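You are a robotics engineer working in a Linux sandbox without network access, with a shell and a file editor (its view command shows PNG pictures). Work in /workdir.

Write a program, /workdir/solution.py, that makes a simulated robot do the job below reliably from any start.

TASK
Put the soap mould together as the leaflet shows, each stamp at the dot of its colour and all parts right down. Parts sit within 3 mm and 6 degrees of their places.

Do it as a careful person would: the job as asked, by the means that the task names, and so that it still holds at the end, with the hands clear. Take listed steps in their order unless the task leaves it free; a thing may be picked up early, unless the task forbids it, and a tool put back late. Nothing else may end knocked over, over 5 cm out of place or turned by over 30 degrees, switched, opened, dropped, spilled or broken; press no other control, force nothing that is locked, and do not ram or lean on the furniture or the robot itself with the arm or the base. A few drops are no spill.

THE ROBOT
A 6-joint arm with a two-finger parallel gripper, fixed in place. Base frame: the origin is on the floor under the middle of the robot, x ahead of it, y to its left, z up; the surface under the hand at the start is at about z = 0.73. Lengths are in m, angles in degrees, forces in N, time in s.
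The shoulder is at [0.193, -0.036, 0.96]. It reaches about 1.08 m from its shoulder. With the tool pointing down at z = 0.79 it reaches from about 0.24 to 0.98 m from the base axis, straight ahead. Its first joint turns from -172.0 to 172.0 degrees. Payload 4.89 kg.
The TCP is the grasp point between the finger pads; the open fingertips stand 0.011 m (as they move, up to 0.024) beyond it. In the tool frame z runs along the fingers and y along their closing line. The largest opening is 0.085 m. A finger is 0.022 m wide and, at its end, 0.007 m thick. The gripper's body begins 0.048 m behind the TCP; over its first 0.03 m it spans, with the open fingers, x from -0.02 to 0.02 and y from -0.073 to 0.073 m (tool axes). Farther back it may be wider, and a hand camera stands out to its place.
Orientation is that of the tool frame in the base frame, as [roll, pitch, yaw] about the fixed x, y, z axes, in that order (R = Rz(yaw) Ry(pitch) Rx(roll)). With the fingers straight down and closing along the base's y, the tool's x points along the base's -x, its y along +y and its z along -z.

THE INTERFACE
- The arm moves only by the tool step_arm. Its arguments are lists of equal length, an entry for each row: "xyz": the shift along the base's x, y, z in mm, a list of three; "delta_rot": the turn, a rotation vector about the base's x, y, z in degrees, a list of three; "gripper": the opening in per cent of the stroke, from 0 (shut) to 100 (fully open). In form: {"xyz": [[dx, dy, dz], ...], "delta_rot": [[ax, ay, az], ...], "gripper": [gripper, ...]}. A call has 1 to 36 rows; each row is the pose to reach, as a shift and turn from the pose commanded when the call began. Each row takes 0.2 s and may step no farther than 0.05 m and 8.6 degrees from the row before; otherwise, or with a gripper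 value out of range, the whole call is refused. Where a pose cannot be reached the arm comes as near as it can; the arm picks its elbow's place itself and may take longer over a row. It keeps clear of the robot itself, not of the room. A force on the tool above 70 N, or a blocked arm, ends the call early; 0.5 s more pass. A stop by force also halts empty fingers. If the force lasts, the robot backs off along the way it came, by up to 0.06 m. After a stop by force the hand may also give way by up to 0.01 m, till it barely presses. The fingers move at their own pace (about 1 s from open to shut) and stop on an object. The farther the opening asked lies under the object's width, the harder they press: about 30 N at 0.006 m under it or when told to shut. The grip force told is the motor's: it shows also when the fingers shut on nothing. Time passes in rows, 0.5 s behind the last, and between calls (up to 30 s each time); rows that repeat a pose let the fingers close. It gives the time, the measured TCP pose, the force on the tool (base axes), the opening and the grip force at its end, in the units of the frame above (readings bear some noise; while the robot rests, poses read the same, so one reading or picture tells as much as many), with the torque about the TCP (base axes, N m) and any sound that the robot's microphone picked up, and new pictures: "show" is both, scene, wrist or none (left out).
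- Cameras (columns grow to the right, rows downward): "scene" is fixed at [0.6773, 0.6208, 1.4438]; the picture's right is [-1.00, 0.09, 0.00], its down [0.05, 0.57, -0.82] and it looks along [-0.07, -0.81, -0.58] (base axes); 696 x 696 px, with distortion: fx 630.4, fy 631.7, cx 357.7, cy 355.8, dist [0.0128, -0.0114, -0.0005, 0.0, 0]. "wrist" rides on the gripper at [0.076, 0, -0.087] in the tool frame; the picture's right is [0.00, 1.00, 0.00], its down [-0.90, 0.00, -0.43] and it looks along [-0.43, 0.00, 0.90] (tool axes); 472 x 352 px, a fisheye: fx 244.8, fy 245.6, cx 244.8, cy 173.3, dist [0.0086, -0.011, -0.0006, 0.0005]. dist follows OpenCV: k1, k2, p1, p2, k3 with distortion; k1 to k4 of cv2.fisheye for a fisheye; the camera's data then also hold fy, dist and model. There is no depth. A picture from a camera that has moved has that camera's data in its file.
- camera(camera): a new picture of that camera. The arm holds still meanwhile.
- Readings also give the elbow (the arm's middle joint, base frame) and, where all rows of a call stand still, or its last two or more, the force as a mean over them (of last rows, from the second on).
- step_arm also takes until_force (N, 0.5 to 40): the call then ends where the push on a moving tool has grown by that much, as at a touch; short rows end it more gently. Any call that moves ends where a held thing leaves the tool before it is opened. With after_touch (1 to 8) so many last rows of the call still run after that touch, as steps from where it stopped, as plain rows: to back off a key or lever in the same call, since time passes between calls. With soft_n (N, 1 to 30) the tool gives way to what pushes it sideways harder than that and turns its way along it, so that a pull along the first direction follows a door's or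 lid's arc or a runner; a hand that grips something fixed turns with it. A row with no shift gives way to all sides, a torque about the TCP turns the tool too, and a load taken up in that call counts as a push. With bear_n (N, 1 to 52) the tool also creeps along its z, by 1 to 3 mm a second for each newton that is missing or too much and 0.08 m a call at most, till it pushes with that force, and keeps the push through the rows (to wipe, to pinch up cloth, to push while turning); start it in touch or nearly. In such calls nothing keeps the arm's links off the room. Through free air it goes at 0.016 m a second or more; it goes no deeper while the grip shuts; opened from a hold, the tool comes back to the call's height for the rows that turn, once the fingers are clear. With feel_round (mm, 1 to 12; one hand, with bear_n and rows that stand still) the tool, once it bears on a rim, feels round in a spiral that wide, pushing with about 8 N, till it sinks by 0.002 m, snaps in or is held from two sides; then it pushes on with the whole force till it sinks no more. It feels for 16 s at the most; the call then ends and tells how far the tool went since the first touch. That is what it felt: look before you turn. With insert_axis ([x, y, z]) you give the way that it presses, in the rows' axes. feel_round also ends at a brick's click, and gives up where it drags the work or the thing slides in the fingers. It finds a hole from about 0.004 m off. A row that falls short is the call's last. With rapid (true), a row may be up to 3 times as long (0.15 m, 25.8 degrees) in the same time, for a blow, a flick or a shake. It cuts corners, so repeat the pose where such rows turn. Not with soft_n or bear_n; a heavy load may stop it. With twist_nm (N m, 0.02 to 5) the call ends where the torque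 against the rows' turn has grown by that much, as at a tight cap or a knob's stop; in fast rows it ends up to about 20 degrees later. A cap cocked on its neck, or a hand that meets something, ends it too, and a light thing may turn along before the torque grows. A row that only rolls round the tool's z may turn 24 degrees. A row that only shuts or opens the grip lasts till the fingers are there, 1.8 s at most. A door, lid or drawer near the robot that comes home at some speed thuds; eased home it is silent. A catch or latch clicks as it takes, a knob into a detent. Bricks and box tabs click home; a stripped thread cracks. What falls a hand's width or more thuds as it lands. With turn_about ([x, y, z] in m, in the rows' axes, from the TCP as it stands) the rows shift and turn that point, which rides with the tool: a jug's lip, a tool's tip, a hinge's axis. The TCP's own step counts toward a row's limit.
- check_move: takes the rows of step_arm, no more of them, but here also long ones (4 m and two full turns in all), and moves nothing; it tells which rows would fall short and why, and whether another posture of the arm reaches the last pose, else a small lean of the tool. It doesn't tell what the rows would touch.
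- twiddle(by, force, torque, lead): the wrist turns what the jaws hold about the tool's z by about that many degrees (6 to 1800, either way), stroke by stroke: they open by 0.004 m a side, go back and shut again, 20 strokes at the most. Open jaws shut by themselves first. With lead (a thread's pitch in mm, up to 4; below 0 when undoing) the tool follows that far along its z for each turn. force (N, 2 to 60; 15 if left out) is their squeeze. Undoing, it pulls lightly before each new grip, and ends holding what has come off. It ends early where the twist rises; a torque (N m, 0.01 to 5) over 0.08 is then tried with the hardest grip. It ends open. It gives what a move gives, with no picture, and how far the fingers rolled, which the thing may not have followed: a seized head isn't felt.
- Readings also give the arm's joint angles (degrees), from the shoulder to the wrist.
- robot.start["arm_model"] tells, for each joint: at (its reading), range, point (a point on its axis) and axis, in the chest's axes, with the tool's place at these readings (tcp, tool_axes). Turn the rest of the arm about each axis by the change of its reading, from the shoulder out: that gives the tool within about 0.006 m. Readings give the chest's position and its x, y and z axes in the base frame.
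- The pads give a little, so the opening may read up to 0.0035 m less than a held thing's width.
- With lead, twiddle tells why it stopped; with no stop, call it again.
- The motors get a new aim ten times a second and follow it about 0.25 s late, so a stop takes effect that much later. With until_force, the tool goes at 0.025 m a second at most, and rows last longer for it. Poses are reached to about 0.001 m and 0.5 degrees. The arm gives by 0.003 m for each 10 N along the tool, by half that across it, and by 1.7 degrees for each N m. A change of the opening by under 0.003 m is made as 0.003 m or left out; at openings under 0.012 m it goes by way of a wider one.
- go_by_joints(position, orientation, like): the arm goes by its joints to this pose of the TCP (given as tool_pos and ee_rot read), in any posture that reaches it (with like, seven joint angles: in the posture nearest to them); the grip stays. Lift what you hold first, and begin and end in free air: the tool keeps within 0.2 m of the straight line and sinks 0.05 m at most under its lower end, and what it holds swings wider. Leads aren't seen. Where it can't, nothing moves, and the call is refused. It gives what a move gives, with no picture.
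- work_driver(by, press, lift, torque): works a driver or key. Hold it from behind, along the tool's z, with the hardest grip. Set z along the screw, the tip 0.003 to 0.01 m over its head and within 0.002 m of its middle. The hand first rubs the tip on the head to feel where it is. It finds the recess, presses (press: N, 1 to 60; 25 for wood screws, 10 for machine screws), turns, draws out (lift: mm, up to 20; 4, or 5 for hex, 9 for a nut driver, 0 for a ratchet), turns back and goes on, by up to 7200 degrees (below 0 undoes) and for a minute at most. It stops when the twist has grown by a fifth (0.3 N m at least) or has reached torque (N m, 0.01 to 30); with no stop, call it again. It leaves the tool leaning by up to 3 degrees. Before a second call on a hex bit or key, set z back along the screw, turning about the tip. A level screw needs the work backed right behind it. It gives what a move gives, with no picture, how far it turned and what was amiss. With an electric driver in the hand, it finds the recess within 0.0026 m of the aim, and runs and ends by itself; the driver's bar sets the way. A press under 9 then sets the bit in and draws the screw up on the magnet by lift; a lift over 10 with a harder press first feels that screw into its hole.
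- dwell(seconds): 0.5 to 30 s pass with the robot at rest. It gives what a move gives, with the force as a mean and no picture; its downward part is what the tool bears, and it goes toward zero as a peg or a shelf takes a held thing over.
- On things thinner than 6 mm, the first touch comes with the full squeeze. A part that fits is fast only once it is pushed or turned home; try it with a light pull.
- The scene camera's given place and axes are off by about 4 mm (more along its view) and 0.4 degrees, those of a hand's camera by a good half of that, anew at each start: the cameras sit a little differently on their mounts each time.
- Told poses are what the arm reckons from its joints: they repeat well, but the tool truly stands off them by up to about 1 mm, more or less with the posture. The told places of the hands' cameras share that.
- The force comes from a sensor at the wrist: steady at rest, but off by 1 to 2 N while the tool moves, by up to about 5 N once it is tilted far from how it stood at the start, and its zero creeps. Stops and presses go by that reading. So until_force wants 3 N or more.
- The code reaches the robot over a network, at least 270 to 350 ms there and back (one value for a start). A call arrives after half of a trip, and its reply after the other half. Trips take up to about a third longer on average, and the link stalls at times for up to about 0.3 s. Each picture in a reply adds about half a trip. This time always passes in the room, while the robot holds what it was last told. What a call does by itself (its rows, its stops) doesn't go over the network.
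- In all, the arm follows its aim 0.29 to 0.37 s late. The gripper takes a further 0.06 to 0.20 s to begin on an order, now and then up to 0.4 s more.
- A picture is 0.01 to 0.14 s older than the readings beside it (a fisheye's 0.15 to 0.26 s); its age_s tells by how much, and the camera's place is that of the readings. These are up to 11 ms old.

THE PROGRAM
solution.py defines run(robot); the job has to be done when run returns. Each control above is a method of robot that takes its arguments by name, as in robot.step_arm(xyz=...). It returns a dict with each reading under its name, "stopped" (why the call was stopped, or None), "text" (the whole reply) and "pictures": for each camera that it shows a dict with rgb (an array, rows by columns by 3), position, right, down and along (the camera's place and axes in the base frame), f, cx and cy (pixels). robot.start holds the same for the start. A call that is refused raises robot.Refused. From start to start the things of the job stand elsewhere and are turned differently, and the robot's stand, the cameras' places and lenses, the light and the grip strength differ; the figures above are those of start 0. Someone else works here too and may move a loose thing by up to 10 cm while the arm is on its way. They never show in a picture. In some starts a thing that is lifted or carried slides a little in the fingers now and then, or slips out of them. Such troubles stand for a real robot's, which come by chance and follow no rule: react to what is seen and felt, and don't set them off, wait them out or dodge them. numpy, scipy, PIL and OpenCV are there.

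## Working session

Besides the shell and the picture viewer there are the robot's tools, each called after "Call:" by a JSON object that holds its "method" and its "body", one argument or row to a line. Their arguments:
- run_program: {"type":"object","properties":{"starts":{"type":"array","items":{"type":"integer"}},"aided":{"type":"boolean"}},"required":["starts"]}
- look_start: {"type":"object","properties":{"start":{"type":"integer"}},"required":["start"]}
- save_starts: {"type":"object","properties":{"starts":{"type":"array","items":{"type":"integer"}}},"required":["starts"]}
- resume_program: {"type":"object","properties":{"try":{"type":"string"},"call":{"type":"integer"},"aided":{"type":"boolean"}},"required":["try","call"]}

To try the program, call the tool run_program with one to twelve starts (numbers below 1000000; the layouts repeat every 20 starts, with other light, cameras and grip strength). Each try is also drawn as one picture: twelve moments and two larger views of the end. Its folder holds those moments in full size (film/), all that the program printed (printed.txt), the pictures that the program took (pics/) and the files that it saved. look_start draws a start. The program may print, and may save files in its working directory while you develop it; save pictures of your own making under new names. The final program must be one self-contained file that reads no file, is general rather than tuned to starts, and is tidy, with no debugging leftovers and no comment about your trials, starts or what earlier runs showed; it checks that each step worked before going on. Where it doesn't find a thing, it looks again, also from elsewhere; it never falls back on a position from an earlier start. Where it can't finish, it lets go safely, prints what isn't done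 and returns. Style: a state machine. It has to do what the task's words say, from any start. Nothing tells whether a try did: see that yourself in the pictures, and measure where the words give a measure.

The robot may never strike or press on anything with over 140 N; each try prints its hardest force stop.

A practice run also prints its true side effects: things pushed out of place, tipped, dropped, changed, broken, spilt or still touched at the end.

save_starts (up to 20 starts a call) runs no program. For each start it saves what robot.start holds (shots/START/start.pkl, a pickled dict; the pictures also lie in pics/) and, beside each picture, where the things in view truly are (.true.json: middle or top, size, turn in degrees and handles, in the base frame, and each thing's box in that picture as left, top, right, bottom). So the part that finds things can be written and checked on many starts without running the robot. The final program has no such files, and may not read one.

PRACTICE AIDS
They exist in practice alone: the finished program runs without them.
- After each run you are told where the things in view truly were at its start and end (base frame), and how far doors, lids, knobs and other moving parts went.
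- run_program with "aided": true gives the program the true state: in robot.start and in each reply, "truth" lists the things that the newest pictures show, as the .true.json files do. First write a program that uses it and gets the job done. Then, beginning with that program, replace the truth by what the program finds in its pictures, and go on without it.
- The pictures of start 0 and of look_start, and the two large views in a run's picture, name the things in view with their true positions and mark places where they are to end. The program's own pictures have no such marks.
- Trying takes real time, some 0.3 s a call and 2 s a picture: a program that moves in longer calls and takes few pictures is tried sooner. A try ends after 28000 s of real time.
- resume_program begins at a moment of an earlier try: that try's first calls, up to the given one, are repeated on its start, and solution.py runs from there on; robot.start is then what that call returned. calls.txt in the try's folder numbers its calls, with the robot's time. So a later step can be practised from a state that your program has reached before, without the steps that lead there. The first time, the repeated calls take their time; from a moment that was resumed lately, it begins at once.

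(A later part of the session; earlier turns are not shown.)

```bash
cd /workdir; cat src/c_sight.py
```

```text
# ---------------------------------------------------------------- seeing

@dataclass(eq=False)
class Thing:
    shape: Shape
    colour: str
    pose: np.ndarray

    @property
    def centre(self):
        return apply(self.pose, self.shape.centre)

    @property
    def name(self):
        return name_of(self.shape, self.colour)

    def at(self, place):
        return Thing(self.shape, self.colour, place)

    def is_a(self, shape, colour):
        return self.shape is shape and self.colour == colour


# Tints against the grey table top, as log(red / green) and log(green / blue): each colour runs
# from its pale look under glare to its deep look in shade, with a spread to either side.
TINTS = {
    "table": ((-0.015, 0.0), (0.0, -0.005), 0.018),
    "white": ((0.025, 0.055), (0.03, 0.12), 0.02),
    "board": ((-0.04, 0.115), (-0.11, 0.27), 0.022),
    "bed": ((0.2, 0.14), (0.42, 0.41), 0.024),
    "wood": ((0.18, 0.23), (0.35, 0.58), 0.024),
    "yellow": ((0.06, 0.45), (0.42, 2.2), 0.1),
    "green": ((-0.3, 0.25), (-0.8, 0.65), 0.06),
    "purple": ((0.13, -0.22), (0.38, -0.62), 0.05),
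    "pink": ((0.13, -0.08), (0.52, -0.09), 0.03),
    "red": ((0.55, 0.04), (1.3, 0.22), 0.07),
}


def tint(rgb, grey):
    return -np.diff(np.log((rgb + 4.0) / (grey + 4.0)))


class Camera:
    """What is learnt about the hand camera: its place on its mount and its colour cast."""

    def __init__(self):
        self.mount = np.eye(4)
        self.balance(np.full(3, 128.0), doubt=0.05)

    def balance(self, grey, doubt=0.0):
        """Tabulates the chance of each colour for every pixel value, given the table's grey."""
        rgb = grid(box(*[(0, 256)] * 3), 4).astype(np.float32)
        tints, noise = tint(rgb, grey), np.hypot(1.3 / (rgb.min(1) + 4), doubt)
        odds = {}
        for colour, (pale, deep, spread) in TINTS.items():
            run = np.subtract(deep, pale)
            nearest = pale + np.clip((tints - pale) @ run / (run @ run), 0, 1)[:, None] * run
            width = np.hypot(spread, noise)
            odds[colour] = np.exp(-0.5 * np.sum((tints - nearest) ** 2, 1) / width ** 2) * 0.03 / width
        glaring = rgb[:, 1] > min(1.55 * grey[1], 235)
        odds["white"] += odds["table"] * glaring
        odds["table"] *= ~glaring
        total = sum(odds.values()) + np.where(rgb.max(1) < 0.25 * grey[1], 1, 0.003)
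        self.grey = grey
        self.tables = {colour: np.float16(odd / total).reshape(64, 64, 64) for colour, odd in odds.items()}

    def chance(self, colour, rgb):
        return self.tables[colour][tuple(np.moveaxis(rgb.astype(np.uint8) >> 2, -1, 0))].astype(np.float32)


def blend(picture, pixels, method=cv2.INTER_LINEAR):
    """The picture's values at a two-dimensional array of pixels."""
    return cv2.remap(picture, pixels.astype(np.float32), None, method, borderMode=cv2.BORDER_REPLICATE)


@dataclass
class Match:
    """Edge samples of a thing as one picture bears them out."""
    rows: np.ndarray        # which of the shape's edge samples they are
    points: np.ndarray
    pull: np.ndarray        # how their pixels move across the edge with them
    offsets: np.ndarray     # how many pixels off the picture has them
    weights: np.ndarray     # how clearly it shows them
    lengths: np.ndarray     # how much of an edge each one stands for


class View:
    """One picture of the hand camera."""

    def __init__(self, picture, tool, opening, camera):
        axes = Rotation.from_matrix(np.array([picture[k] for k in ("right", "down", "along")]).T)
        self.told = pose(np.array(picture["position"]) * 1000, axes.as_matrix())
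        self.camera, self.rgb = camera, picture["rgb"]
        self.focus = np.array([picture["f"], picture["fy"]])
        self.middle = np.array([picture["cx"], picture["cy"]])
        self.bend = np.r_[picture["dist"][3::-1], 1]
        usable = np.zeros(self.rgb.shape[:2], np.uint8)
        cv2.circle(usable, (self.rgb.shape[1] // 2, self.rgb.shape[0] // 2), int(1.06 * picture["f"]), 1, -1)
        for part in finger_boxes(opening):
            pixels = self.pixels(apply(inverse(self.pose) @ tool, corners(part)))
            cv2.fillConvexPoly(usable, cv2.convexHull(pixels.round().astype(np.int32)), 0)
        self.usable = cv2.erode(usable, np.ones((7, 7)), borderValue=0) > 0

    @property
    def pose(self):
        return self.told @ self.camera.mount

    def pixels(self, local):
        radius = np.hypot(local[..., 0], local[..., 1]) + 1e-9
        angle = np.arctan2(radius, local[..., 2])
        scale = angle * np.polyval(self.bend, angle ** 2) / radius
        return local[..., :2] * scale[..., None] * self.focus + self.middle

    def locate(self, points):
        """The pixel rows and columns of points, and whether the picture covers them."""
        return self.locate_local(apply(inverse(self.pose), points))

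    def locate_local(self, local):
        pixels = self.pixels(local).round().astype(int)
        rows, columns = (np.clip(pixels[..., 1 - a], 0, self.usable.shape[a] - 1) for a in (0, 1))
        return rows, columns, self.usable[rows, columns] & (local[..., 2] > 0)

    def colours(self, points):
        """The pixel values at those of the points that the picture covers."""
        rows, columns, seen = self.locate(points)
        return self.rgb[rows[seen], columns[seen]]

    def shows(self, points, things):
        """Which points are in the picture and not behind one of the things."""
        seen = self.locate(points)[2]
        for thing in things:
            back = inverse(thing.pose)
            local, eye = apply(back, points), apply(back, self.pose[:3, 3])
            near = np.flatnonzero(seen & screened(local, eye, thing.shape.bounds[None]))
            seen[near] = ~screened(local[near], eye, thing.shape.boxes)
        return seen

    def paint(self, mask, thing):
        """Fills the thing's silhouette in a mask."""
        to_camera = inverse(self.pose) @ thing.pose
        for solid in thing.shape.solids:
            cuts = np.linspace(*solid[:, 0], int((solid[1, 0] - solid[0, 0]) / 40) + 2)
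            for span in zip(cuts, cuts[1:]):
                local = apply(to_camera, corners(np.c_[span, solid[:, 1:]]))
                if local[:, 2].min() > 0:
                    cv2.fillConvexPoly(mask, cv2.convexHull(np.int32(self.pixels(local).round())), 1)

    def leave_out(self, thing):
        mask = np.zeros(self.usable.shape, np.uint8)
        self.paint(mask, thing)
        self.usable &= cv2.dilate(mask, np.ones((9, 9))) == 0

    def colour_share(self, thing, others):
        """How much of the thing's visible surface has its colour, and how many samples tell so."""
        points = apply(thing.pose, thing.shape.skin)
        seen = self.shows(points, [thing, *others])
        facing = abs(np.sum(unit(self.pose[:3, 3] - points) @ thing.pose[:3, :3] * thing.shape.normals, 1))[seen]
        matching = self.camera.chance(thing.colour, self.colours(points[seen])) > 0.2
        return facing @ matching / max(facing.sum(), 1), facing.sum()

    def match(self, thing, reach, others):
        """Looks for the thing's edges within reach pixels of where they should be.

        Far searches go by the colour's border, near ones by contrast.
        """
        to_camera = inverse(self.pose) @ thing.pose
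        edges = thing.shape.edges(inverse(to_camera)[:3, 3])
        keep = self.shows(apply(thing.pose, edges[0] + 0.3 * edges[2]), others) & (edges[3] | (reach < 4))
        points, along, outward, outline, numbers = (column[keep] for column in edges)
        if not len(points):
            return Match(np.flatnonzero(keep), *np.zeros((2, 0, 3)), *np.zeros((3, 0)))
        local = apply(to_camera, points)
        pixels = self.pixels(local)
        slopes = np.stack([self.pixels(local + axis / 100) - pixels for axis in to_camera[:3, :3].T], -1) * 100
        tangent = np.einsum("nij,nj->ni", slopes, along)
        lengths = np.minimum(np.linalg.norm(tangent, axis=1) * thing.shape.spacing / 3, 2)
        tangent = unit(tangent)
        normal = tangent[:, ::-1] * (1, -1)
        normal *= np.where(np.einsum("ni,nij,nj->n", normal, slopes, outward) < 0, -1, 1)[:, None]

        steps = np.arange(-reach - 2.5, reach + 2.6, 0.5)
        across = pixels[:, None] + steps[:, None] * normal[:, None]
        profile = np.mean([blend(self.rgb, across + k * tangent[:, None], cv2.INTER_CUBIC)
                           for k in (-1, 0, 1)], 0)
        mine = self.camera.chance(thing.colour, profile)
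        free = blend(self.usable.view(np.uint8), across, cv2.INTER_NEAREST)
        if reach >= 4:
            strength = np.maximum(-ndimage.gaussian_filter1d(mine, 2.5, 1, order=1, mode="nearest"), 0) * 7
            fitting = free
        else:
            contrast = np.linalg.norm(ndimage.gaussian_filter1d(profile, 1.2, 1, order=1, mode="nearest"), axis=2)
            strength = (contrast - 1.5) / 6
            inner, outer = np.roll(mine, 3, 1), np.roll(mine, -3, 1)
            fitting = free * (0.25 + np.where(outline[:, None], inner * (1 - 0.7 * outer), 1))
        before, here, after = strength[:, 4:-6], strength[:, 5:-5], strength[:, 6:-4]
        peaks = (here >= before) & (here > after) & (here > 0)
        merit = peaks * np.sqrt(abs(here)) * (fitting * np.exp(-0.5 * (steps / reach) ** 2))[:, 5:-5]
        best = np.arange(len(merit)), merit.argmax(1)
        curve = np.minimum(before[best] - 2 * here[best] + after[best], -1e-6)
        offsets = steps[5:-5][best[1]] + np.clip((before[best] - after[best]) / curve / 4, -0.5, 0.5)
        weights = np.clip(here[best], 0, 1) * (merit[best] > 0)

        apart = ~crowded(pixels, normal, outline, numbers)
        pull = np.einsum("ni,nij->nj", normal, slopes) @ thing.pose[:3, :3].T
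        return Match(*(column[apart] for column in (
            np.flatnonzero(keep), apply(thing.pose, points), pull, offsets, weights, lengths)))


def crowded(pixels, normals, outline, numbers):
    """Which edge samples lie too near another edge to be told from it; of two outlines the outer counts."""
    pairs = cKDTree(pixels).query_pairs(3.8, output_type="ndarray")
    one, other = np.vstack([pairs, pairs[:, ::-1]]).T
    covered = (outline[other] & (np.sum(normals[one] * normals[other], 1) > 0.7)
               & (np.sum(normals[one] * (pixels[other] - pixels[one]), 1) > 0.05))
    lost = (numbers[one] != numbers[other]) & (covered | ~outline[one])
    return np.isin(np.arange(len(pixels)), one[lost])


FREE = (20, 20, 20, 15, 15, 15)
LEVEL = (20, 20, 0.001, 0.001, 0.001, 15)
FAR_TO_NEAR = (12, 8, 6, 4, 3, 2, 1.5)
NEAR = (5, 3, 2, 1.5)


def leverage(frame, match):
    """How the pixels of edge points move with a shift and turn about the frame's axes."""
    pull = match.pull @ frame[:3, :3]
    return np.c_[pull, np.cross(apply(inverse(frame), match.points), pull)]


def align(group, views, others=(), reaches=FAR_TO_NEAR, slack=FREE, frame=None, calibrate=False):
    """Moves a group of things as one till their edges meet those in the views.

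    The slack tells how far (mm, degrees) they may be off along and about the frame's axes.
    With calibrate, the camera's place on its mount is corrected as well.
    """
    frame = pose(group[0].centre, group[0].pose[:3, :3]) if frame is None else frame
    stiffness = np.r_[slack[:3], np.radians(slack[3:]), [3] * 3, [0.01] * 3][:12 if calibrate else 6] ** -2.0
    gone = np.zeros(len(stiffness))
    for reach in reaches:
        rows = []
        for view, thing in itertools.product(views, group):
            match = view.match(thing, reach, [t for t in (*group, *others) if t is not thing])
            mount = [-leverage(view.pose, match)] if calibrate else []
            rows.append(np.column_stack([leverage(frame, match), *mount, match.offsets,
                                         match.weights * match.lengths]))
        rows = np.vstack(rows)
        slopes, offsets, step = rows[:, :-2], rows[:, -2], np.zeros(len(gone))
        for tolerance in (1.0, 0.5, 0.3, 0.25, 0.25):
            weights = rows[:, -1] / (1 + ((offsets - slopes @ step) / (tolerance * reach)) ** 2)
            weights *= min(1, 3 / reach) ** 2
            step = np.linalg.solve((slopes.T * weights) @ slopes + np.diag(stiffness),
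                                   (slopes.T * weights) @ offsets - stiffness * gone)
        gone += step
        motion = frame @ from_twist(step[:6]) @ inverse(frame)
        frame = motion @ frame
        for thing in group:
            thing.pose = motion @ thing.pose
        if calibrate:
            views[0].camera.mount = views[0].camera.mount @ from_twist(step[6:])


def edge_share(thing, views, others):
    """The share of the thing's edges that the views bear out, and how many samples tell so."""
    matches = [view.match(thing, 1.5, others) for view in views]
    borne_out = sum(np.minimum(3 * m.weights, 1) * np.exp(-(m.offsets / 0.9) ** 2) @ m.lengths for m in matches)
    length = sum(m.lengths.sum() for m in matches)
    return borne_out / max(length, 1), length


def traced(thing, view, others):
    """The thing's shape with only those edges that the view shows clearly, each just where it is seen.

    Fitted to a later view from the same place, it tells how the thing has moved, free of the shape's errors.
    """
    back = inverse(thing.pose)
    match = view.match(thing, 2, others)
    seen = match.points + match.pull * (match.offsets / np.sum(match.pull ** 2, 1))[:, None]
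    clear = match.weights > 0.3
    edges = [column[match.rows[clear]] for column in thing.shape.edges(apply(back, view.pose[:3, 3]))]
    shape = copy.copy(thing.shape)
    shape.edges = lambda eye: (apply(back, seen[clear]), *edges[1:])
    return shape
```

```bash
cd /workdir; cat src/d_arm.py src/e_kit.py
```

```text
# ---------------------------------------------------------------- the arm

DOWN = turn("y", 180)


def tip_reach(opening):
    """How far the fingertips stand beyond the TCP; they swing forward as the jaws close."""
    return np.sqrt(57.5 ** 2 - (opening / 2 - 5.7) ** 2) - 33.0


def finger_boxes(opening, closed=None):
    """Boxes in the tool frame round the gripper, or round all that it sweeps while closing so far."""
    closed = opening if closed is None else closed
    inner, outer, tip, drawn_back = closed / 2, opening / 2, tip_reach(closed), tip_reach(opening)
    fingers = [box(width, (side * inner, side * (outer + thickness)), (drawn_back - back, tip - front))
               for width, thickness, front, back in ((22, 8, 0, 7), (22, 15, 6, 38), (36, 31, 38, 60))
               for side in (1, -1)]
    return np.array(fingers + [box(40, 2 * max(outer + 31, 62), (-95, tip - 62)), box(76, 86, (-160, -68))])


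def hand_boxes(opening, closed=None, approach=0.0):
    """The gripper with its camera and its plug, drawn out backward by the length of an approach."""
    boxes = np.vstack([finger_boxes(opening, closed),
                       [box((38, 90), 30, (-135, -79)), box((-70, -38), 38, (-170, -100))]])
    boxes[:, 0, 2] -= approach
    return boxes


def lowest(poses, boxes):
    return apply_each(poses, corners(boxes))[..., 2].min(1)


@dataclass
class Hand:
    """The gripper at an opening, with what it holds, in the tool frame."""
    opening: float
    load: Thing = None

    def least(self, measure, tools):
        """For each tool pose, the lesser of a measure of the gripper's boxes and of its load's."""
        values = measure(tools, hand_boxes(self.opening))
        return np.minimum(values, measure(tools @ self.load.pose, self.load.shape.solids)) if self.load else values


class Kinematics:
    """Closed-form model of the arm with the elbow up, its lengths taken from the robot's own data."""

    def __init__(self, start):
        model = start["arm_model"]
        points = np.array(model["point"]) * 1000
        side = np.array(model["axis"][1])
        self.base = np.array(start["chest position"]) * 1000 + points[0]
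        self.upper, self.fore = (np.linalg.norm(np.cross(points[j] - points[i], side))
                                 for i, j in ((1, 3), (3, 4)))
        self.offset = (points[5] - points[0]) @ side
        self.link = abs((points[6] - points[5]) @ np.array(model["axis"][5]))
        self.hand = (np.array(model["tcp"]) * 1000 - points[5]) @ np.array(model["axis"][6])
        limits = np.delete(np.array(model["range"]), 2, 0) + [4, -4]
        limits[0, 0], limits[2, 0], limits[4] = -106, 14, (25, 155)    # clear of its own body, never stretched out
        self.limits = np.radians(limits)

    def _plane(self, first):
        zero = np.zeros_like(first)
        return (np.stack([np.cos(first), np.sin(first), zero], -1),
                np.stack([-np.sin(first), np.cos(first), zero], -1))

    def solve(self, tools):
        """Joint angles for tool poses, and whether each pose is within reach."""
        across, axis = tools[..., :3, 0], tools[..., :3, 2]
        wrist = tools[..., :3, 3] - self.hand * axis - self.base
        radius = np.maximum(np.hypot(wrist[..., 0], wrist[..., 1]), self.offset)
        first = np.arctan2(wrist[..., 1], wrist[..., 0]) - np.arcsin(self.offset / radius)
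        out, side = self._plane(first)
        link = unit(np.cross(axis, side))
        end = wrist - self.link * link
        far, high = np.sum(end * out, -1), end[..., 2]
        bend = np.arccos(np.clip((far ** 2 + high ** 2 - self.upper ** 2 - self.fore ** 2)
                                 / (2 * self.upper * self.fore), -1, 1))
        second = np.arctan2(far, high) - np.arctan2(self.fore * np.sin(bend),
                                                    self.upper + self.fore * np.cos(bend))
        fourth = second + bend - np.arctan2(-link[..., 2], np.sum(link * out, -1))
        fifth = np.arccos(np.clip(np.sum(axis * side, -1), -1, 1))
        sixth = np.arctan2(np.sum(np.cross(across, link) * axis, -1), -np.sum(link * across, -1))
        joints = np.stack([first, second, bend, fourth, fifth, sixth], -1)
        within = np.all((joints > self.limits[:, 0]) & (joints < self.limits[:, 1]), -1)
        return joints, within & (far > 200)

    def reaches(self, tools):
        return self.solve(np.asarray(tools))[1]

    def _chain(self, joints):
        out, side = self._plane(joints[:, 0])
        _, second, bend, fourth, fifth, _ = joints.T[..., None]

        def leaning(angle):
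            return np.sin(angle) * out + np.cos(angle) * UP

        elbow = self.base + self.upper * leaning(second)
        end = elbow + self.fore * leaning(second + bend)
        link = leaning(second + bend - fourth + np.pi / 2)
        axis = np.sin(fifth) * np.cross(side, link) + np.cos(fifth) * side
        return elbow, end, end + self.offset * side, link, axis

    def tools(self, joints):
        _, _, knee, link, axis = self._chain(joints)
        across = -link * np.cos(joints[:, 5:]) - np.cross(axis, link) * np.sin(joints[:, 5:])
        tools = np.tile(np.eye(4), (len(joints), 1, 1))
        tools[:, :3] = np.stack([across, np.cross(axis, across), axis,
                                 knee + self.link * link + self.hand * axis], -1)
        return tools

    def balls(self, tools):
        """For each tool pose the centres of balls that enclose the forearm and the wrist, and their radii."""
        elbow, end, knee, link, axis = self._chain(self.solve(tools)[0])
        wrist = knee + self.link * link
        centres = np.stack([*np.linspace(elbow, end, 7), (end + knee) / 2, knee, knee - 20 * link,
                            wrist, wrist + 50 * axis, wrist + 95 * axis], 1)
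        return centres, np.r_[np.full(10, 58.0), 52, 48, 44]

    def swing(self, start, end, bow=0.0):
        """Close-set poses from start to end as the joints would move, at an even slope and bowed inward."""
        first, last = self.solve(np.array([start, end]))[0]
        count = int(max(gap_between(start, end)[0] / 15, np.degrees(abs(last - first).max()) / 3, bow / 5)) + 1
        shares = np.arange(1, count + 1) / count
        tools = self.tools(first + shares[:, None] * (last - first))
        tools[:, 2, 3] = start[2, 3] + shares * (end[2, 3] - start[2, 3])
        tools = moved(tools, self.inward(tools) * bow * np.sin(np.pi * shares)[:, None])
        tools[-1] = end
        return tools

    def inward(self, tools):
        return unit((self.base - tools[..., :3, 3]) * (1, 1, 0))


def straight(start, end, step):
    """Poses on the straight way to the end, so many mm apart; a degree counts as 5.5 mm."""
    twist = to_twist(inverse(start) @ end)
    length = max(np.linalg.norm(twist[:3]), np.degrees(np.linalg.norm(twist[3:])) * 5.5)
    count = int(length / step) + 1
    return [start @ from_twist(twist * (i + 1) / count) for i in range(count)]


class Arm:
    """Moves the tool along given poses, always reckoning from its latest readings."""

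    def __init__(self, robot):
        self.robot = robot
        self.model = Kinematics(robot.start)
        self._read(robot.start)
        self.jaws = 85.0

    def _read(self, reply):
        rotation = Rotation.from_euler("xyz", reply["ee_rot"], degrees=True).as_matrix()
        self.tool = pose(np.array(reply["tool_pos"]) * 1000, rotation)
        self.opening = reply["opening"] * 1000
        self.stopped = reply.get("stopped")

    def _step(self, rows, **options):
        turns = Rotation.from_matrix(rows[:, :3, :3] @ self.tool[:3, :3].T)
        self._read(self.robot.step_arm(xyz=(rows[:, :3, 3] - self.tool[:3, 3]).tolist(),
                                       delta_rot=turns.as_rotvec(degrees=True).tolist(),
                                       gripper=[self.jaws / 0.85] * len(rows), **options))

    def run(self, rows, **options):
        """Steps through the poses; says whether the last one was reached without a stop."""
        for start in range(0, len(rows), 36):
            chunk = np.array(rows[start:start + 36])
            self._step(chunk, **options)
            distance, angle = gap_between(self.tool, chunk[-1])
            if self.stopped or distance > 5 or angle > 3:
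                return False
        return True

    def go(self, target, step=20.0, **options):
        return self.run(straight(self.tool, target, step), **options)

    def follow(self, path):
        """Goes along close-set poses in the longest rows that are allowed."""
        rows, last = [], self.tool
        for here, ahead in zip(path, [*path[1:], None]):
            if ahead is None or np.any(np.array(gap_between(last, ahead)) > (40, 7.2)):
                rows += straight(last, here, 41)
                last = here
        return self.run(rows)

    def set_jaws(self, opening):
        self.jaws = float(np.clip(opening, 0, 85))
        self._step(np.array([self.tool] * 2))

    def feel_in(self, radius, force):
        """Bears straight down and feels round for the way in."""
        self._step(np.array([self.tool] * 3), bear_n=force, feel_round=radius, insert_axis=[0, 0, -1])




# ---------------------------------------------------------------- the kit

TABLE_Z = 730.0
STAND, FLIPPED, ON_X, ON_Y = np.eye(4), turn("x", 180), turn("y", 90), turn("x", 90)
ON_EITHER_X, ON_EITHER_Y = (ON_X, ON_X.T), (ON_Y, ON_Y.T)
HALF_TURNS = (STAND, turn("z", 180))


def about(height, rotation):
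    """A turn about a point on the z axis."""
    return shift(z=height) @ rotation @ shift(z=-height)


@dataclass
class Kind:
    name: str
    rests: tuple = (STAND,)        # the ways it may be found lying
    twins: tuple = ()              # turns that leave it looking nearly the same
    stands: tuple = ()             # the ways it may be set down on the table
    grips: tuple = ()              # blocks of it that the jaws may take, and across which axis
    symmetries: tuple = HALF_TURNS
    entry: float = 0.0             # how deep it goes into its seat
    weight: float = 0.2


KINDS = {
    BED: Kind("mould bed"),
    STAMP_BOARD: Kind("stamp board"),
    WALL_BOARD: Kind("wall board"),
    STAMP: Kind("stamp", (STAND, ON_X, ON_Y), [about(9.25, FLIPPED)],
                (STAND, *ON_EITHER_X, FLIPPED), [(STAMP.solids[0], 1), (STAMP.solids[0], 0)],
                entry=5),
    LONG_WALL: Kind("long wall", (STAND, ON_Y), [about(22.5, turn(axis, 180)) for axis in "xyz"],
                    (STAND, *ON_EITHER_X, *ON_EITHER_Y), [(LONG_WALL.bounds, 1), (LONG_WALL.bounds, 2)],
                    symmetries=(STAND,), entry=5, weight=1.5),
    SHORT_WALL: Kind("short wall", (STAND, ON_X, ON_Y), [about(20, FLIPPED)],
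                     (STAND, *ON_EITHER_Y, *ON_EITHER_X), [(SHORT_WALL.bounds, axis) for axis in range(3)],
                     entry=40),
    DIVIDER: Kind("divider", (STAND, ON_X, ON_Y, FLIPPED), (), ON_EITHER_X,
                  [(box(4, 24, (20, 56)), 0), (DIVIDER.solids[0], 0),
                   (DIVIDER.solids[0], 1), (DIVIDER.solids[2], 1)], entry=40),
    YOKE: Kind("yoke", (STAND, ON_X, ON_Y, FLIPPED), (), (STAND, *ON_EITHER_Y, *ON_EITHER_X),
               [(YOKE.solids[0], 0), (YOKE.solids[0], 2)], entry=22, weight=1.0),
    PIN: Kind("pin", (STAND, ON_Y), (), (ON_Y,), [(box(16.8, 10, (53.5, 69)), 0)],
              symmetries=[turn("z", angle) for angle in range(0, 360, 30)], entry=53.5),
}
STAMP_COLOURS = ("purple", "green", "yellow", "pink")
KIT = [(LONG_WALL, "wood", 2), *((STAMP, colour, 1) for colour in STAMP_COLOURS),
       (SHORT_WALL, "wood", 2), (YOKE, "yellow", 2), (PIN, "red", 4), (DIVIDER, "white", 3)]
RACK_PLACES = ([(DIVIDER, "white", shift(x, 50, 12)) for x in (-65, 0, 65)]
               + [(PIN, "red", shift(x, 130, 12)) for x in (-81, -27, 27, 81)])


def name_of(shape, colour):
    return (colour + " " if shape is STAMP else "") + KINDS[shape].name


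@dataclass(eq=False)
class Seat:
    """A part's place on the bed, and the step of the leaflet that fills it."""
    step: int
    shape: Shape
    colour: str
    place: np.ndarray
    part: Thing = None

    @property
    def name(self):
        return name_of(self.shape, self.colour)

    def poses(self, bed):
        return bed.pose @ self.place @ np.array(KINDS[self.shape].symmetries)

    def nearest(self, part, bed):
        """The pose in this seat that is turned least from the part's."""
        return min(self.poses(bed), key=lambda place: gap_between(part.pose, place)[1])

    def misfit(self, part, bed):
        """How far (mm, degrees) the part is from this seat."""
        place = self.nearest(part, bed)
        angle = np.degrees(np.arccos(min(part.pose[2, 2], 1))) if self.shape is PIN else gap_between(part.pose, place)[1]
        return np.linalg.norm(part.centre - part.at(place).centre), angle


def leaflet(dots):
    """The seats in the leaflet's order, given the colours of the dots along the bed."""
    wall_top = GROOVE_FLOOR + LONG_WALL.size[2]
    steps = [
        [(STAMP, colour, shift(x, 0, GROOVE_FLOOR)) for x, colour in zip(POCKETS, dots)],
        [(LONG_WALL, "wood", turn("z", angle) @ shift(0, -GROOVE_Y, GROOVE_FLOOR)) for angle in (180, 0)],
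        [(PIN, "red", shift(x, y, wall_top - KINDS[PIN].entry))
         for y in (GROOVE_Y, -GROOVE_Y) for x in (-HOLE_X, HOLE_X)],
        [(SHORT_WALL, "wood", shift(x, 0, BED_TOP)) for x in (-END_X, END_X)],
        [(DIVIDER, "white", shift(x, 0, BED_TOP)) for x in SLOTS],
        [(YOKE, "yellow", shift(x, 0, wall_top - KINDS[YOKE].entry)) for x in (-END_X, END_X)],
    ]
    return [Seat(number, *seat) for number, step in enumerate(steps) for seat in step]
```

```bash
cd /workdir; cat src/f_find.py
```

```text
# ---------------------------------------------------------------- finding things

def disc(radius):
    return cv2.getStructuringElement(cv2.MORPH_ELLIPSE, (2 * radius + 1, 2 * radius + 1))


def colour_map(view, colours):
    smooth = cv2.GaussianBlur(view.rgb, (0, 0), 0.7)
    return sum(view.camera.chance(colour, smooth) for colour in colours)


def vote(views, maps, points):
    """The mean of the views' maps at the points; a single view counts half."""
    total, count = np.zeros(points.shape[:-1], np.float32), 0
    for view, values in zip(views, maps):
        rows, columns, seen = view.locate(points)
        total += values[rows, columns] * seen
        count = count + seen
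    return total / np.maximum(count, min(2, len(views)))


class Plan:
    """A grid of level points round a frame's origin."""

    def __init__(self, frame, length, depth, cell):
        self.frame, self.cell = frame, cell
        self.low, self.size = np.array([-length / 2, -depth / 2]), (length // cell, depth // cell)
        self.local = grid(box(length, depth, 0), cell).reshape(*self.size, 3)
        self.points = apply(frame, self.local)

    def read(self, values, points):
        cells = ((apply(inverse(self.frame), points)[..., :2] - self.low) // self.cell).astype(int)
        return values[tuple(np.clip(cells[..., a], 0, self.size[a] - 1) for a in (0, 1))]


class Table(Plan):
    """How far each place lies inside the table top, and how far from the tall things behind the bed."""

    def __init__(self, frame, views):
        super().__init__(frame, 1800, 1200, 6)
        share = vote(views, [colour_map(view, ("table", "board")) for view in views], self.points)
        under_bed = np.all(abs(self.local[..., :2]) < BED.size[:2] / 2 + 12, -1)
        labels, _ = ndimage.label(ndimage.binary_opening(share > 0.45, disc(2)) | under_bed)
        bare = np.uint8(labels == labels[under_bed][0])
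        top = cv2.fillConvexPoly(np.zeros_like(bare), cv2.convexHull(cv2.findNonZero(bare)), 1) > 0
        low = ndimage.binary_fill_holes(cv2.morphologyEx(bare, cv2.MORPH_CLOSE, disc(14)))
        tall = np.logical_or.accumulate(~low & (self.local[..., 1] > 110), 1)
        self.inside = ndimage.distance_transform_edt(top & ~tall) * self.cell
        self.room = ndimage.distance_transform_edt(~tall) * self.cell

    def mask(self, view):
        """The pixels of a view that have the table top behind them."""
        rows, columns, seen = view.locate(self.points[self.inside > 0])
        mask = np.zeros(view.usable.shape, np.uint8)
        mask[rows[seen], columns[seen]] = 1
        return cv2.morphologyEx(mask, cv2.MORPH_CLOSE, disc(12))


def flat_places(shape, colours, views, plan, count=1):
    """The likeliest level places of a big flat thing, but for a half turn, each with its score."""
    seen = vote(views, [colour_map(view, colours) for view in views], plan.points + UP * shape.solids[0, 1, 2])
    span = int(np.linalg.norm(shape.size) / 2 / plan.cell) + 6
    offsets = (np.indices((2 * span + 1,) * 2).transpose(1, 2, 0) - span) * plan.cell
    yaws, scores, places = range(0, 180, 3), [], []
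    for yaw in yaws:
        beyond = np.max(abs(offsets @ turn("z", yaw)[:2, :2]) - shape.size[:2] / 2, -1)
        inner, outer = beyond < 0, (beyond > 0) & (beyond < 25)
        scores.append(cv2.filter2D(seen, -1, np.float32(inner / inner.sum() - outer / outer.sum())))
    scores = np.array(scores)
    for _ in range(count):
        yaw, row, column = np.unravel_index(scores.argmax(), scores.shape)
        places.append((scores.max(), plan.frame @ shift(*plan.local[row, column]) @ turn("z", yaws[yaw])))
        scores[:, np.linalg.norm(plan.local - plan.local[row, column], axis=-1) < shape.size[:2].min()] = -1
    return places


def find_boards(views, table, known):
    """The two boards, told apart by their racks."""
    fits = []
    for _, place in flat_places(WALL_BOARD, ("board",), views, table, 2):
        tries = [Thing(shape, "board", place @ half) for shape in (STAMP_BOARD, WALL_BOARD) for half in HALF_TURNS]
        near = views_of(tries[0], views)
        for board in tries * bool(near):
            align([board], near, known, slack=LEVEL)
        fits.append([(credit(board, near, known), board) for board in tries])
    pairs = [pair for pair in itertools.product(*fits) if pair[0][1].shape is not pair[1][1].shape]
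    return [board for worth, board in max(pairs, key=lambda pair: pair[0][0] + pair[1][0]) if worth > 0.05]


def read_dots(bed, views):
    """How well the bed's dots match the stamps' colours, and in which order they do so best."""
    spots = apply(bed.pose, [grid(box(6, 6, 0), 2) + (x, DOT_Y, BED_TOP) for x in POCKETS])
    hues = unit(np.array([np.mean(TINTS[colour][:2], 0) for colour in STAMP_COLOURS]))
    likeness, count = np.zeros((4, 4)), np.full((4, 1), 1e-9)
    for view in views:
        rows, columns, seen = view.locate(spots)
        tints = tint(view.rgb[rows, columns].mean(1), view.camera.grey)
        weights = seen.all(1)[:, None] * np.linalg.norm(tints, axis=1, keepdims=True)
        likeness, count = likeness + weights * (unit(tints) @ hues.T), count + weights
    return max((np.mean((likeness / count)[range(4), order]), [STAMP_COLOURS[i] for i in order])
               for order in itertools.permutations(range(4)))


def views_of(thing, views, count=5):
    """The nearest views that show a good part of the thing."""
    points = apply(thing.pose, thing.shape.skin[::7])
    showing = [view for view in views if view.locate(points)[2].mean() > 0.35]
    return sorted(showing, key=lambda view: np.linalg.norm(view.pose[:3, 3] - thing.centre))[:count]


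def credit(thing, views, others):
    """How well the views bear out the thing, from 0 to 1: its edges and its colour both count."""
    if not views:
        return 0.0
    shares, counts = np.array([view.colour_share(thing, others) for view in views]).T
    return edge_share(thing, views, others)[0] * (shares @ counts / max(counts.sum(), 10)) ** 2


def support_gap(thing, others):
    """How far the thing floats above all that could carry it; negative where it sinks in."""
    gaps = [box_gaps((inverse(other.pose) @ thing.pose)[None], thing.shape.solids, other.shape.boxes)[0]
            for other in others]
    return min([lowest(thing.pose[None], thing.shape.solids)[0] - TABLE_Z, *gaps])


def best_twin(thing, views, others):
    """Of the poses that look nearly alike the one that fits best; in doubt the more upright one."""
    twins = [thing.at(thing.pose @ twin) for twin in (STAND, *KINDS[thing.shape].twins)]
    for twin in twins:
        align([twin], views, others, NEAR)
    return max(twins, key=lambda twin: credit(twin, views, others) + 0.05 * twin.pose[2, 2]
               + 0.06 * np.clip(support_gap(twin, others) + 1.5, -4, 0))


def confirmed(thing, views, others, slack=(3, 3, 3, 5, 5, 5)):
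    """The thing with its pose refined if the views show it about where it is expected, else None."""
    thing, views = thing.at(thing.pose), views_of(thing, views)
    if not views or any(other.shape is thing.shape and np.linalg.norm(other.centre - thing.centre) < 8
                        for other in others):
        return None
    align([thing], views, others, NEAR, slack)
    return thing if credit(thing, views, others) > 0.28 else None


class Search:
    """Finds things of known shape where several views agree on their colour."""
    FINE, HEIGHT = 2.5, 102

    def __init__(self, views, table, random):
        self.views, self.random, self.wanted = views, random, table.inside > 0
        heights = np.arange(table.cell / 2, self.HEIGHT, table.cell)
        self.voxels = np.float32(table.points[self.wanted][:, None] + heights[:, None] * UP)
        self.ground = [colour_map(view, ("table", "board", "bed")) for view in views]
        self.on_table = [table.mask(view) for view in views]
        self.pixels = []
        for view in views:
            rows, columns, seen = view.locate(self.voxels)
            self.pixels.append(np.int32(np.where(seen, rows * view.rgb.shape[1] + columns, -1)))
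        self.count = np.maximum(sum(np.uint8(pixels >= 0) for pixels in self.pixels), 2)

    def _maps(self, colour, known):
        """For each view: positive where the colour is not yet accounted for, negative on the ground."""
        maps = []
        for view, ground, on_table in zip(self.views, self.ground, self.on_table):
            taken = 1 - on_table if colour in ("wood", "white") else np.zeros_like(on_table)
            for thing in known:
                if thing.colour == colour:
                    view.paint(taken, thing)
            maps.append(np.where(cv2.dilate(taken, disc(2)), 0, colour_map(view, (colour,)) - ground))
        return maps

    def _clusters(self, maps):
        """Groups of voxels that most views see in the colour, the weightiest first."""
        votes = sum(np.append(cv2.dilate(values, disc(1)), 0)[pixels]
                    for values, pixels in zip(maps, self.pixels)) / self.count
        hull = np.zeros((*self.wanted.shape, votes.shape[1]), bool)
        hull[self.wanted] = votes > 0.45
        labels = ndimage.label(hull, np.ones((3, 3, 3)))[0][self.wanted]
        weights = np.bincount(labels.ravel(), np.maximum(votes, 0).ravel() ** 3)[1:]
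        return [self.voxels[labels == label + 1] for label in np.argsort(-weights)[:4] if weights[label] > 3]

    def _climb(self, shape, rest, seeds, low, volume):
        """Random search for the pose that puts the shape's skin in the voted volume and its halo outside."""
        middle = shape.skin.mean(0)
        samples = np.float32(np.vstack([self.random.choice(shape.skin, 80), self.random.choice(shape.halo, 60)])
                             - middle)
        radii = np.sqrt(np.sum(shape.size ** 2) - shape.size ** 2) / 2
        centres = self.random.choice(seeds, 2500) + self.random.normal(0, 2, (2500, 3))
        turns = Rotation.from_euler("z", self.random.uniform(0, 7, (2500, 1))).as_matrix() @ rest[:3, :3]
        for spread in (6, 5, 4, 3, 2.5, 2, 1.5, 1, 0.7, 0):
            below = (turns[:, 2] @ (corners(shape.solids) - middle).T).min(1)
            centres[:, 2] = np.maximum(centres[:, 2], TABLE_Z - below)
            cells = (samples @ np.float32(transposed(turns)) + np.float32(centres - low)[:, None]) / self.FINE
            values = volume.take(np.ravel_multi_index(np.int32(cells).T, volume.shape, mode="clip"))
            scores = values[:80].mean(0) - 0.4 * np.maximum(values[80:], 0).mean(0)
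            best = np.repeat(np.argsort(-scores)[:30], 10)
            nudge = self.random.normal(0, spread, (300, 6)) * (np.arange(300) % 10 > 0)[:, None]
            centres = centres[best] + nudge[:, :3] * 0.7
            turns = turns[best] @ Rotation.from_rotvec(nudge[:, 3:] / radii).as_matrix()
        return scores.max(), pose(centres[0], turns[0]) @ shift(*-middle)

    def find(self, shape, colour, known):
        """One more thing of this shape and colour besides the known ones, or None."""
        maps = self._maps(colour, known)
        best, best_credit = None, 0.22
        for seeds in self._clusters(maps):
            bounds = np.array([seeds.min(0) - 15, seeds.max(0) + 15], float)
            counts = np.ceil((bounds[1] - bounds[0]) / self.FINE).astype(int)
            bounds[1] = bounds[0] + counts * self.FINE
            if np.linalg.norm(bounds[1] - bounds[0]) < np.ptp(shape.skin, axis=0).max():
                continue
            points = np.float32(grid(bounds, self.FINE)).reshape(*counts, 3)
            near = [i for i, view in enumerate(self.views) if view.locate(seeds)[2].any()]
            volume = vote([self.views[i] for i in near], [maps[i] for i in near], points)
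            guesses = [self._climb(shape, rest, seeds, bounds[0], volume) for rest in KINDS[shape].rests]
            for score, place in guesses:
                thing = Thing(shape, colour, place)
                views = views_of(thing, self.views)
                if score < max(0.1, 0.75 * max(s for s, _ in guesses)) or len(views) < 2:
                    continue
                align([thing], views, known)
                thing = best_twin(thing, views, known)
                worth = credit(thing, views, known)
                fresh = vote(self.views, maps, apply(thing.pose, shape.skin)).mean()
                if DEBUG: print('   ', KINDS[shape].name, colour, len(seeds), round(score, 2), 'credit', round(worth, 2), 'fresh', round(fresh, 2), thing.centre, thing.pose[2, :3], len(views))
                if worth > best_credit and fresh > 0.25 and support_gap(thing, known) < 12:
                    best, best_credit = thing, worth
            if best_credit > 0.45:
                break
        return best


DEBUG = False
```

```bash
cd /workdir; cat src/g_plan.py
```

```text
# ---------------------------------------------------------------- room to move

AMPLE = 25.0        # gaps are not told apart beyond this
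APPROACH = 45.0     # the hand comes in and leaves along its fingers from this far
STAND_RADIUS, STAND_TOP = 240.0, 805.0      # the robot's own pedestal
OVERHEAD = 828.0    # what travels stays above this height, clear of all that stands on the table


def box_gaps(poses, own, other):
    """The least gap between boxes at each pose and other boxes, along the best separating axis."""
    turns, axes = poses[:, :3, :3], np.broadcast_to(np.eye(3), (len(poses), 3, 3))
    crossed = np.cross(axes[:, :, None], transposed(turns)[:, None]).reshape(-1, 9, 3)
    axes = transposed(np.concatenate([axes, transposed(turns), unit(crossed + 1e-6)], 1))
    apart = (apply_each(poses, own.mean(1)) @ axes)[:, :, None] - (other.mean(1) @ axes)[:, None]
    spans = ((np.ptp(own, axis=1) @ abs(transposed(turns) @ axes))[:, :, None]
             + (np.ptp(other, axis=1) @ abs(axes))[:, None])
    return (abs(apart) - spans / 2).max(3).min((1, 2))


def ball_gaps(centres, radii, boxes):
    """The least gap between each row of balls and the boxes."""
    outside = np.maximum(abs(centres[:, :, None] - boxes.mean(1)) - np.ptp(boxes, axis=1) / 2, 0)
    return (np.linalg.norm(outside, axis=3).min(2) - radii).min(1)


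class Space:
    """The room that the table, the tall things behind it and the things on it leave."""

    def __init__(self, model, table, things):
        self.model, self.table, self.things = model, table, things

    def _tall_gap(self, points, radii=0.0):
        return (self.table.read(self.table.room, points) - radii - 15).min(1) if self.table else AMPLE

    def thing_gaps(self, poses, boxes):
        points = apply_each(poses, corners(boxes))
        low, high, gaps = points.min(1) - AMPLE, points.max(1) + AMPLE, np.full(len(poses), AMPLE)
        for thing in self.things:
            extent = apply(thing.pose, corners(thing.shape.bounds))
            near = np.flatnonzero(np.all((low < extent.max(0)) & (high > extent.min(0)), 1))
            for rows in np.array_split(near, len(near) // 500 + 1):
                gaps[rows] = np.minimum(gaps[rows],
                                        box_gaps(inverse(thing.pose) @ poses[rows], boxes, thing.shape.solids))
        return np.minimum(gaps, self._tall_gap(points))

    def gaps(self, poses, boxes):
        return np.minimum(self.thing_gaps(poses, boxes), lowest(poses, boxes) - TABLE_Z)

    def arm_clear(self, tools, load=None):
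        """Whether the arm reaches each pose with its wrist and forearm clear of everything."""
        centres, radii = self.model.balls(tools)
        above = centres[..., 2] - radii
        off_stand = np.maximum(np.linalg.norm(centres[..., :2], axis=2) - radii - STAND_RADIUS, above - STAND_TOP)
        gaps = np.minimum(np.minimum(above - TABLE_Z, off_stand).min(1), self._tall_gap(centres, radii))
        for thing in self.things:
            gaps = np.minimum(gaps, ball_gaps(apply(inverse(thing.pose), centres), radii, thing.shape.bounds[None]))
        if load:
            local = apply_each(inverse(tools @ load.pose), centres)
            gaps = np.minimum(gaps, ball_gaps(local, radii, load.shape.bounds[None]))
        return self.model.reaches(tools) & (gaps > 10)

    def raised(self, tool, height):
        """The pose raised to the height, and drawn in as far as the arm needs to reach it."""
        lift, inward = UP * max(height - tool[2, 3], 0), self.model.inward(tool)
        tries = np.array([moved(tool, lift + inward * d) for d in range(0, 300, 15)])
        return tries[self.model.reaches(tries).argmax()]

    def route(self, start, end, hand):
        """A free way between two poses, as low and direct as can be, or None."""
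        ends = np.array([start, end])
        margin = min(10, hand.least(self.gaps, ends).min() - 1)
        swing = self.model.swing(start, end)
        overhead = OVERHEAD + np.max(swing[:, 2, 3] - hand.least(lowest, swing))
        nearby = np.all(np.array(gap_between(start, end)) < (50, 20))
        ways = [(overhead + extra, bow) for extra in (0, 50, 130, 240) for bow in (0, 70, 150, 250)]
        for height, bow in [(0, 0)] * int(nearby) + ways:
            up, over = (self.raised(tool, height) for tool in ends)
            path = np.array([*straight(start, up, 15), *self.model.swing(up, over, bow), *straight(over, end, 15)])
            beyond = np.linalg.norm(path[:, :3, 3] - start[:3, 3], axis=1) > 30
            if self.arm_clear(path[beyond], hand.load).all() and hand.least(self.gaps, path).min() > margin:
                return path
        if DEBUG: print('   route', start[:3, 3], end[:3, 3], margin, hand.least(self.gaps, path).min(), len(path), hand.least(self.gaps, path).argmin(), np.flatnonzero(~self.model.reaches(path))[[0, -1] if not self.model.reaches(path).all() else []], np.flatnonzero(~self.arm_clear(path, hand.load))[:3], np.degrees(self.model.solve(ends)[0]).round().ravel())
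        return None


# ---------------------------------------------------------------- grasps

@dataclass
class Grasps:
    """Tool poses in a part's frame that pinch one width of it, with what each costs."""
    tools: np.ndarray
    costs: np.ndarray
    width: float
    opening: float

    def only(self, rows, extra=0.0):
        return Grasps(self.tools[rows], (self.costs + extra)[rows], self.width, self.opening)


@functools.cache
def grasps_of(shape):
    """Every way to pinch the shape with enough of the pads, the hand clear of it."""
    kind, families = KINDS[shape], []
    for block, axis in kind.grips:
        size, axes = block[1] - block[0], np.roll(np.eye(3), 1 - axis, 0)
        width = size[axis]
        steps = np.maximum(size / 10, 2)
        counts = np.where(np.arange(3) == axis, 0, (size / 2 + 4) // steps)
        tips = block.mean(0) + np.array(list(itertools.product(*(
            np.arange(-n, n + 1) * step for n, step in zip(counts, steps)))))
        turns = [pose(rotation=axes.T) @ turn("y", pitch) @ side @ shift(z=-tip_reach(width))
                 for pitch in range(0, 360, 15) for side in HALF_TURNS]
        tools = np.array([moved(np.array(turns), tip) for tip in tips]).reshape(-1, 4, 4)
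        pad = grid(box(22, 0, (tip_reach(width) - 30, tip_reach(width))), 2)
        points = apply_each(np.float32(tools), np.float32(pad))
        touching = np.all((points > block[0]) & (points < block[1]), 2)
        area = touching.sum(1) * 4.0
        middle = np.einsum("nk,nki->ni", touching, points) * 4 / np.maximum(area, 1)[:, None]
        depth = tip_reach(width) - touching @ pad[:, 2] * 4 / np.maximum(area, 1)
        aside = abs(touching @ pad[:, 0]) * 4 / np.maximum(area, 1)
        lever = np.linalg.norm((middle - shape.centre) * np.where(shape.size > 50, 1, 0.2), axis=1)
        costs = (np.maximum(260 / np.maximum(area, 1) - 1, 0) * 0.9 + np.maximum(depth - 9, 0) / 4
                 + aside / 4 + lever * (0.02 + kind.weight / 50))
        tools, costs = tools[area >= 8], costs[area >= 8]
        hand = hand_boxes(width + 8, approach=APPROACH)
        clear = np.concatenate([(box_gaps(some, hand[:4], shape.solids) > 3)
                                & (box_gaps(some, hand[4:], shape.solids) > 3.9)
                                for some in np.array_split(tools, 12)])
        families.append(Grasps(tools[clear], costs[clear], width, min(width + 16, 85)))
    return families


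def strain(model, tools):
    """What speaks against tool poses: a lean of the hand, and joints near the ends of their travel."""
    joints, reached = model.solve(tools)
    spare = np.degrees(np.minimum(joints - model.limits[:, 0], model.limits[:, 1] - joints)).min(1)
    lean = np.degrees(np.arccos(np.clip(-tools[:, 2, 2], -1, 1)))
    return np.where(reached & (lean < 68), (lean / 35) ** 2 + np.maximum(12 - spare, 0) / 8, np.inf)


def hand_costs(space, tools, width, opening, rise, held=None):
    """What it costs to bring the hand to each pose, work the jaws and lift; infinite where it cannot."""
    model = space.model
    costs = strain(model, tools)
    rows = np.flatnonzero(np.isfinite(costs))
    fine = model.reaches(tools[rows] @ shift(z=-APPROACH)) & model.reaches(moved(tools[rows], UP * rise))
    rows = rows[fine]
    gaps = space.gaps(tools[rows], hand_boxes(opening, width, APPROACH))
    rows, gaps = rows[gaps > 0.6], gaps[gaps > 0.6]
    fine = space.arm_clear(tools[rows])
    result = np.full(len(tools), np.inf)
    result[rows[fine]] = (costs[rows] + np.maximum(1 - gaps / 6, 0) ** 2 * 3)[fine]
    return result


@dataclass
class Move:
    """One transfer of a part: how it is taken, and where it goes. Without a seat it goes on the table."""
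    cost: float
    grasp: np.ndarray
    width: float
    opening: float
    target: np.ndarray
    seat: Seat = None


class Planner:
    """Finds the next transfer on a part's way into one of the seats."""

    def __init__(self, space, bed, seats, whim, random):
        self.space, self.bed, self.seats = space, bed, seats
        self.whim, self.random = whim, random

    def takes(self, part):
        """The grasps that can take the part as it lies."""
        spins = KINDS[PIN].symmetries[:6] if part.shape is PIN else [STAND]
        rise = 40 if part.shape in (PIN, DIVIDER) and part.pose[2, 2] > 0.9 else 20
        found = []
        for family in grasps_of(part.shape):
            tools = np.concatenate([spin @ family.tools for spin in spins])
            costs = np.tile(family.costs, len(spins)) + self.whim * self.random.random(len(tools))
            level = abs((part.pose @ tools)[:, 2, 1]) < (0.3 if part.shape is PIN else 0.75)
            for opening, extra in ((family.opening, 0), (family.width + 6, 1.5)):
                grasps = Grasps(tools[level], costs[level] + extra, family.width, opening)
                more = hand_costs(self.space, part.pose @ grasps.tools, grasps.width, opening, rise)
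                found.append(grasps.only(np.isfinite(more), more))
                level[level] = ~(more < 1.5)
        return [grasps for grasps in found if len(grasps.costs)]

    def puts(self, part, families, targets, play, rise):
        """For each target pose the best move there, if there is one."""
        moves = [None] * len(targets)
        for grasps in families:
            pitches = np.round(grasps.tools[:, :3, :3].reshape(-1, 9), 2)
            groups = np.unique(pitches, axis=0, return_inverse=True)[1].ravel()
            grasps = grasps.only(np.concatenate([rows[np.argsort(grasps.costs[rows])[:8]] for rows in (
                np.flatnonzero(groups == group) for group in np.unique(groups))]))
            tools = (targets[:, None] @ grasps.tools).reshape(-1, 4, 4)
            costs = hand_costs(self.space, tools, grasps.width, min(grasps.width + play, 85), rise)
            for i, row in enumerate(costs.reshape(len(targets), -1) + grasps.costs):
                if row.min() < (moves[i].cost if moves[i] else np.inf):
                    moves[i] = Move(row.min(), grasps.tools[row.argmin()], grasps.width, grasps.opening, targets[i])
        return moves

    def into_seat(self, part, families):
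        best = None
        for seat in self.seats:
            for move in filter(None, self.puts(part, families, seat.poses(self.bed), 6, KINDS[part.shape].entry + 30)):
                joints = self.space.model.solve(np.array([part.pose, move.target]) @ move.grasp)[0]
                move.cost += abs(joints[1, 5] - joints[0, 5]) / 6 + abs(joints[1, 5]) / 10
                if best is None or move.cost < best.cost:
                    move.seat, best = seat, move
        return best

    def _spots(self, part):
        """Poses in which the part could be set down on the bare table."""
        table, shape = self.space.table, part.shape
        points = table.points[::4, ::4][table.inside[::4, ::4] > 30]
        room = np.minimum(table.read(table.room, points) - 60, 110)
        for thing in self.space.things:
            local = apply(inverse(thing.pose), points + UP * 10)[:, None]
            room = np.minimum(room, ball_gaps(local, 0, thing.shape.bounds[None]))
        worth = room - abs(np.linalg.norm((points - self.space.model.base)[:, :2], axis=1) - 580) / 6
        targets = []
        for _ in range(3):
            point = points[worth.argmax()]
            worth[np.linalg.norm(points - point, axis=1) < 130] = -np.inf
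            for stand, yaw in itertools.product(KINDS[shape].stands, range(0, 360, 30)):
                place = shift(*point) @ turn("z", heading(table.frame) + yaw) @ stand @ shift(*-shape.centre)
                targets.append(moved(place, UP * (TABLE_Z - lowest(place[None], shape.solids)[0])))
        targets = np.array(targets)
        on_table = table.read(table.inside, apply_each(targets, corners(shape.bounds))).min(1) > 12
        return targets[on_table & (self.space.thing_gaps(targets, shape.solids) > 12)]

    def onto_table(self, part, families):
        """The moves that set the part down on the table, grouped by how it then stands, best first."""
        groups = {}
        for move in sorted(filter(None, self.puts(part, families, self._spots(part), 16, 20)),
                           key=lambda move: move.cost):
            groups.setdefault(tuple(move.target[2, :3].round()), []).append(move)
        return list(groups.values())

    def onward(self, part, families, stops):
        """The best move that brings the part into a seat with just so many stops on the table."""
        if not stops or not families:
            return self.into_seat(part, families)
        best = None
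        for group in self.onto_table(part, families):
            for move in group[:5 if stops == 1 else 1]:
                there = part.at(move.target)
                later = self.onward(there, self.takes(there), stops - 1)
                if later:
                    move.cost += later.cost + 3
                    best = move if best is None or move.cost < best.cost else best
        return best

    def plan(self, part, families=None, least_stops=0):
        """The best next move; more stops on the table are looked into only while the best is poor."""
        families = self.takes(part) if families is None else families
        best = None
        for stops in range(least_stops, 3):
            move = self.onward(part, families, stops)
            if move and (best is None or move.cost < best.cost):
                best = move
            if best and best.cost < 7 + 9 * stops:
                break
        return best


# ---------------------------------------------------------------- where to look from

class Outlooks:
    """Tool poses from which the camera sees given points; it picks them to complement each other."""
    LEANS = np.array([turn("z", toward) @ turn("y", lean) @ turn("z", spin) @ DOWN
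                      for lean in (0, 14, 28, 42) for toward in range(0, 360, 45 if lean else 360)
                      for spin in range(0, 360, 30)])
    NEED = np.array([1.0, 1.0, 0.7, 0.3, 0.1])

    def __init__(self, space, hand, sample, eye, points, aims, distance, random):
        ray = (self.LEANS @ eye)[:, :3, :3] @ unit(np.array([0, -0.29, 1]))
        tools = moved(self.LEANS, -(self.LEANS @ eye)[:, :3, 3] - distance * ray)
        tools = np.concatenate([moved(tools, aim) for aim in aims])
        tools = moved(tools, UP * np.maximum(OVERHEAD - 12 - hand.least(lowest, tools), 0)[:, None])
        tools = random.permutation(tools[np.isfinite(strain(space.model, tools))])[:900]
        self.tools = tools[(hand.least(space.gaps, tools) > 12) & space.arm_clear(tools, hand.load)]
        self.model, self.points = space.model, points
        eyes = self.tools @ eye
        rays = points - eyes[:, None, :3, 3]
        covered = sample.locate_local(rays @ eyes[:, :3, :3])[2]
        for thing in space.things if len(aims) == 1 else ():
            local = apply(inverse(thing.pose), np.broadcast_to(points, rays.shape).reshape(-1, 3))
            covered &= ~screened(local, local - rays.reshape(-1, 3) @ thing.pose[:3, :3],
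                                 thing.shape.boxes).reshape(covered.shape)
        self.worth = covered * np.minimum(distance / np.linalg.norm(rays, axis=2), 1) ** 1.5
        self.rays, self.novelty = unit(rays), np.ones(covered.shape)
        self.times_seen = np.zeros(len(points), int)

    def pick(self, start, spin=None):
        """The most telling pose still left, not too far from start; spin asks for an angle of the last joint."""
        joints = self.model.solve(self.tools)[0]
        far = abs(joints - self.model.solve(start)[0]) @ (0, 0, 0, 0.1, 0.1, 0.15)
        if spin is not None:
            far = (joints[:, 5] - np.radians(spin)) ** 2 * 4
        need = self.NEED[np.minimum(self.times_seen, len(self.NEED) - 1)]
        best = np.argmax((self.worth * self.novelty) @ need * np.exp(-far - strain(self.model, self.tools) / 4))
        seen = self.worth[best] > 0.3
        apart = np.linalg.norm(self.rays - self.rays[best], axis=2) / 0.7
        self.novelty = np.where(seen, np.minimum(self.novelty, apart), self.novelty)
        self.times_seen += seen
        return self.tools[best]
```

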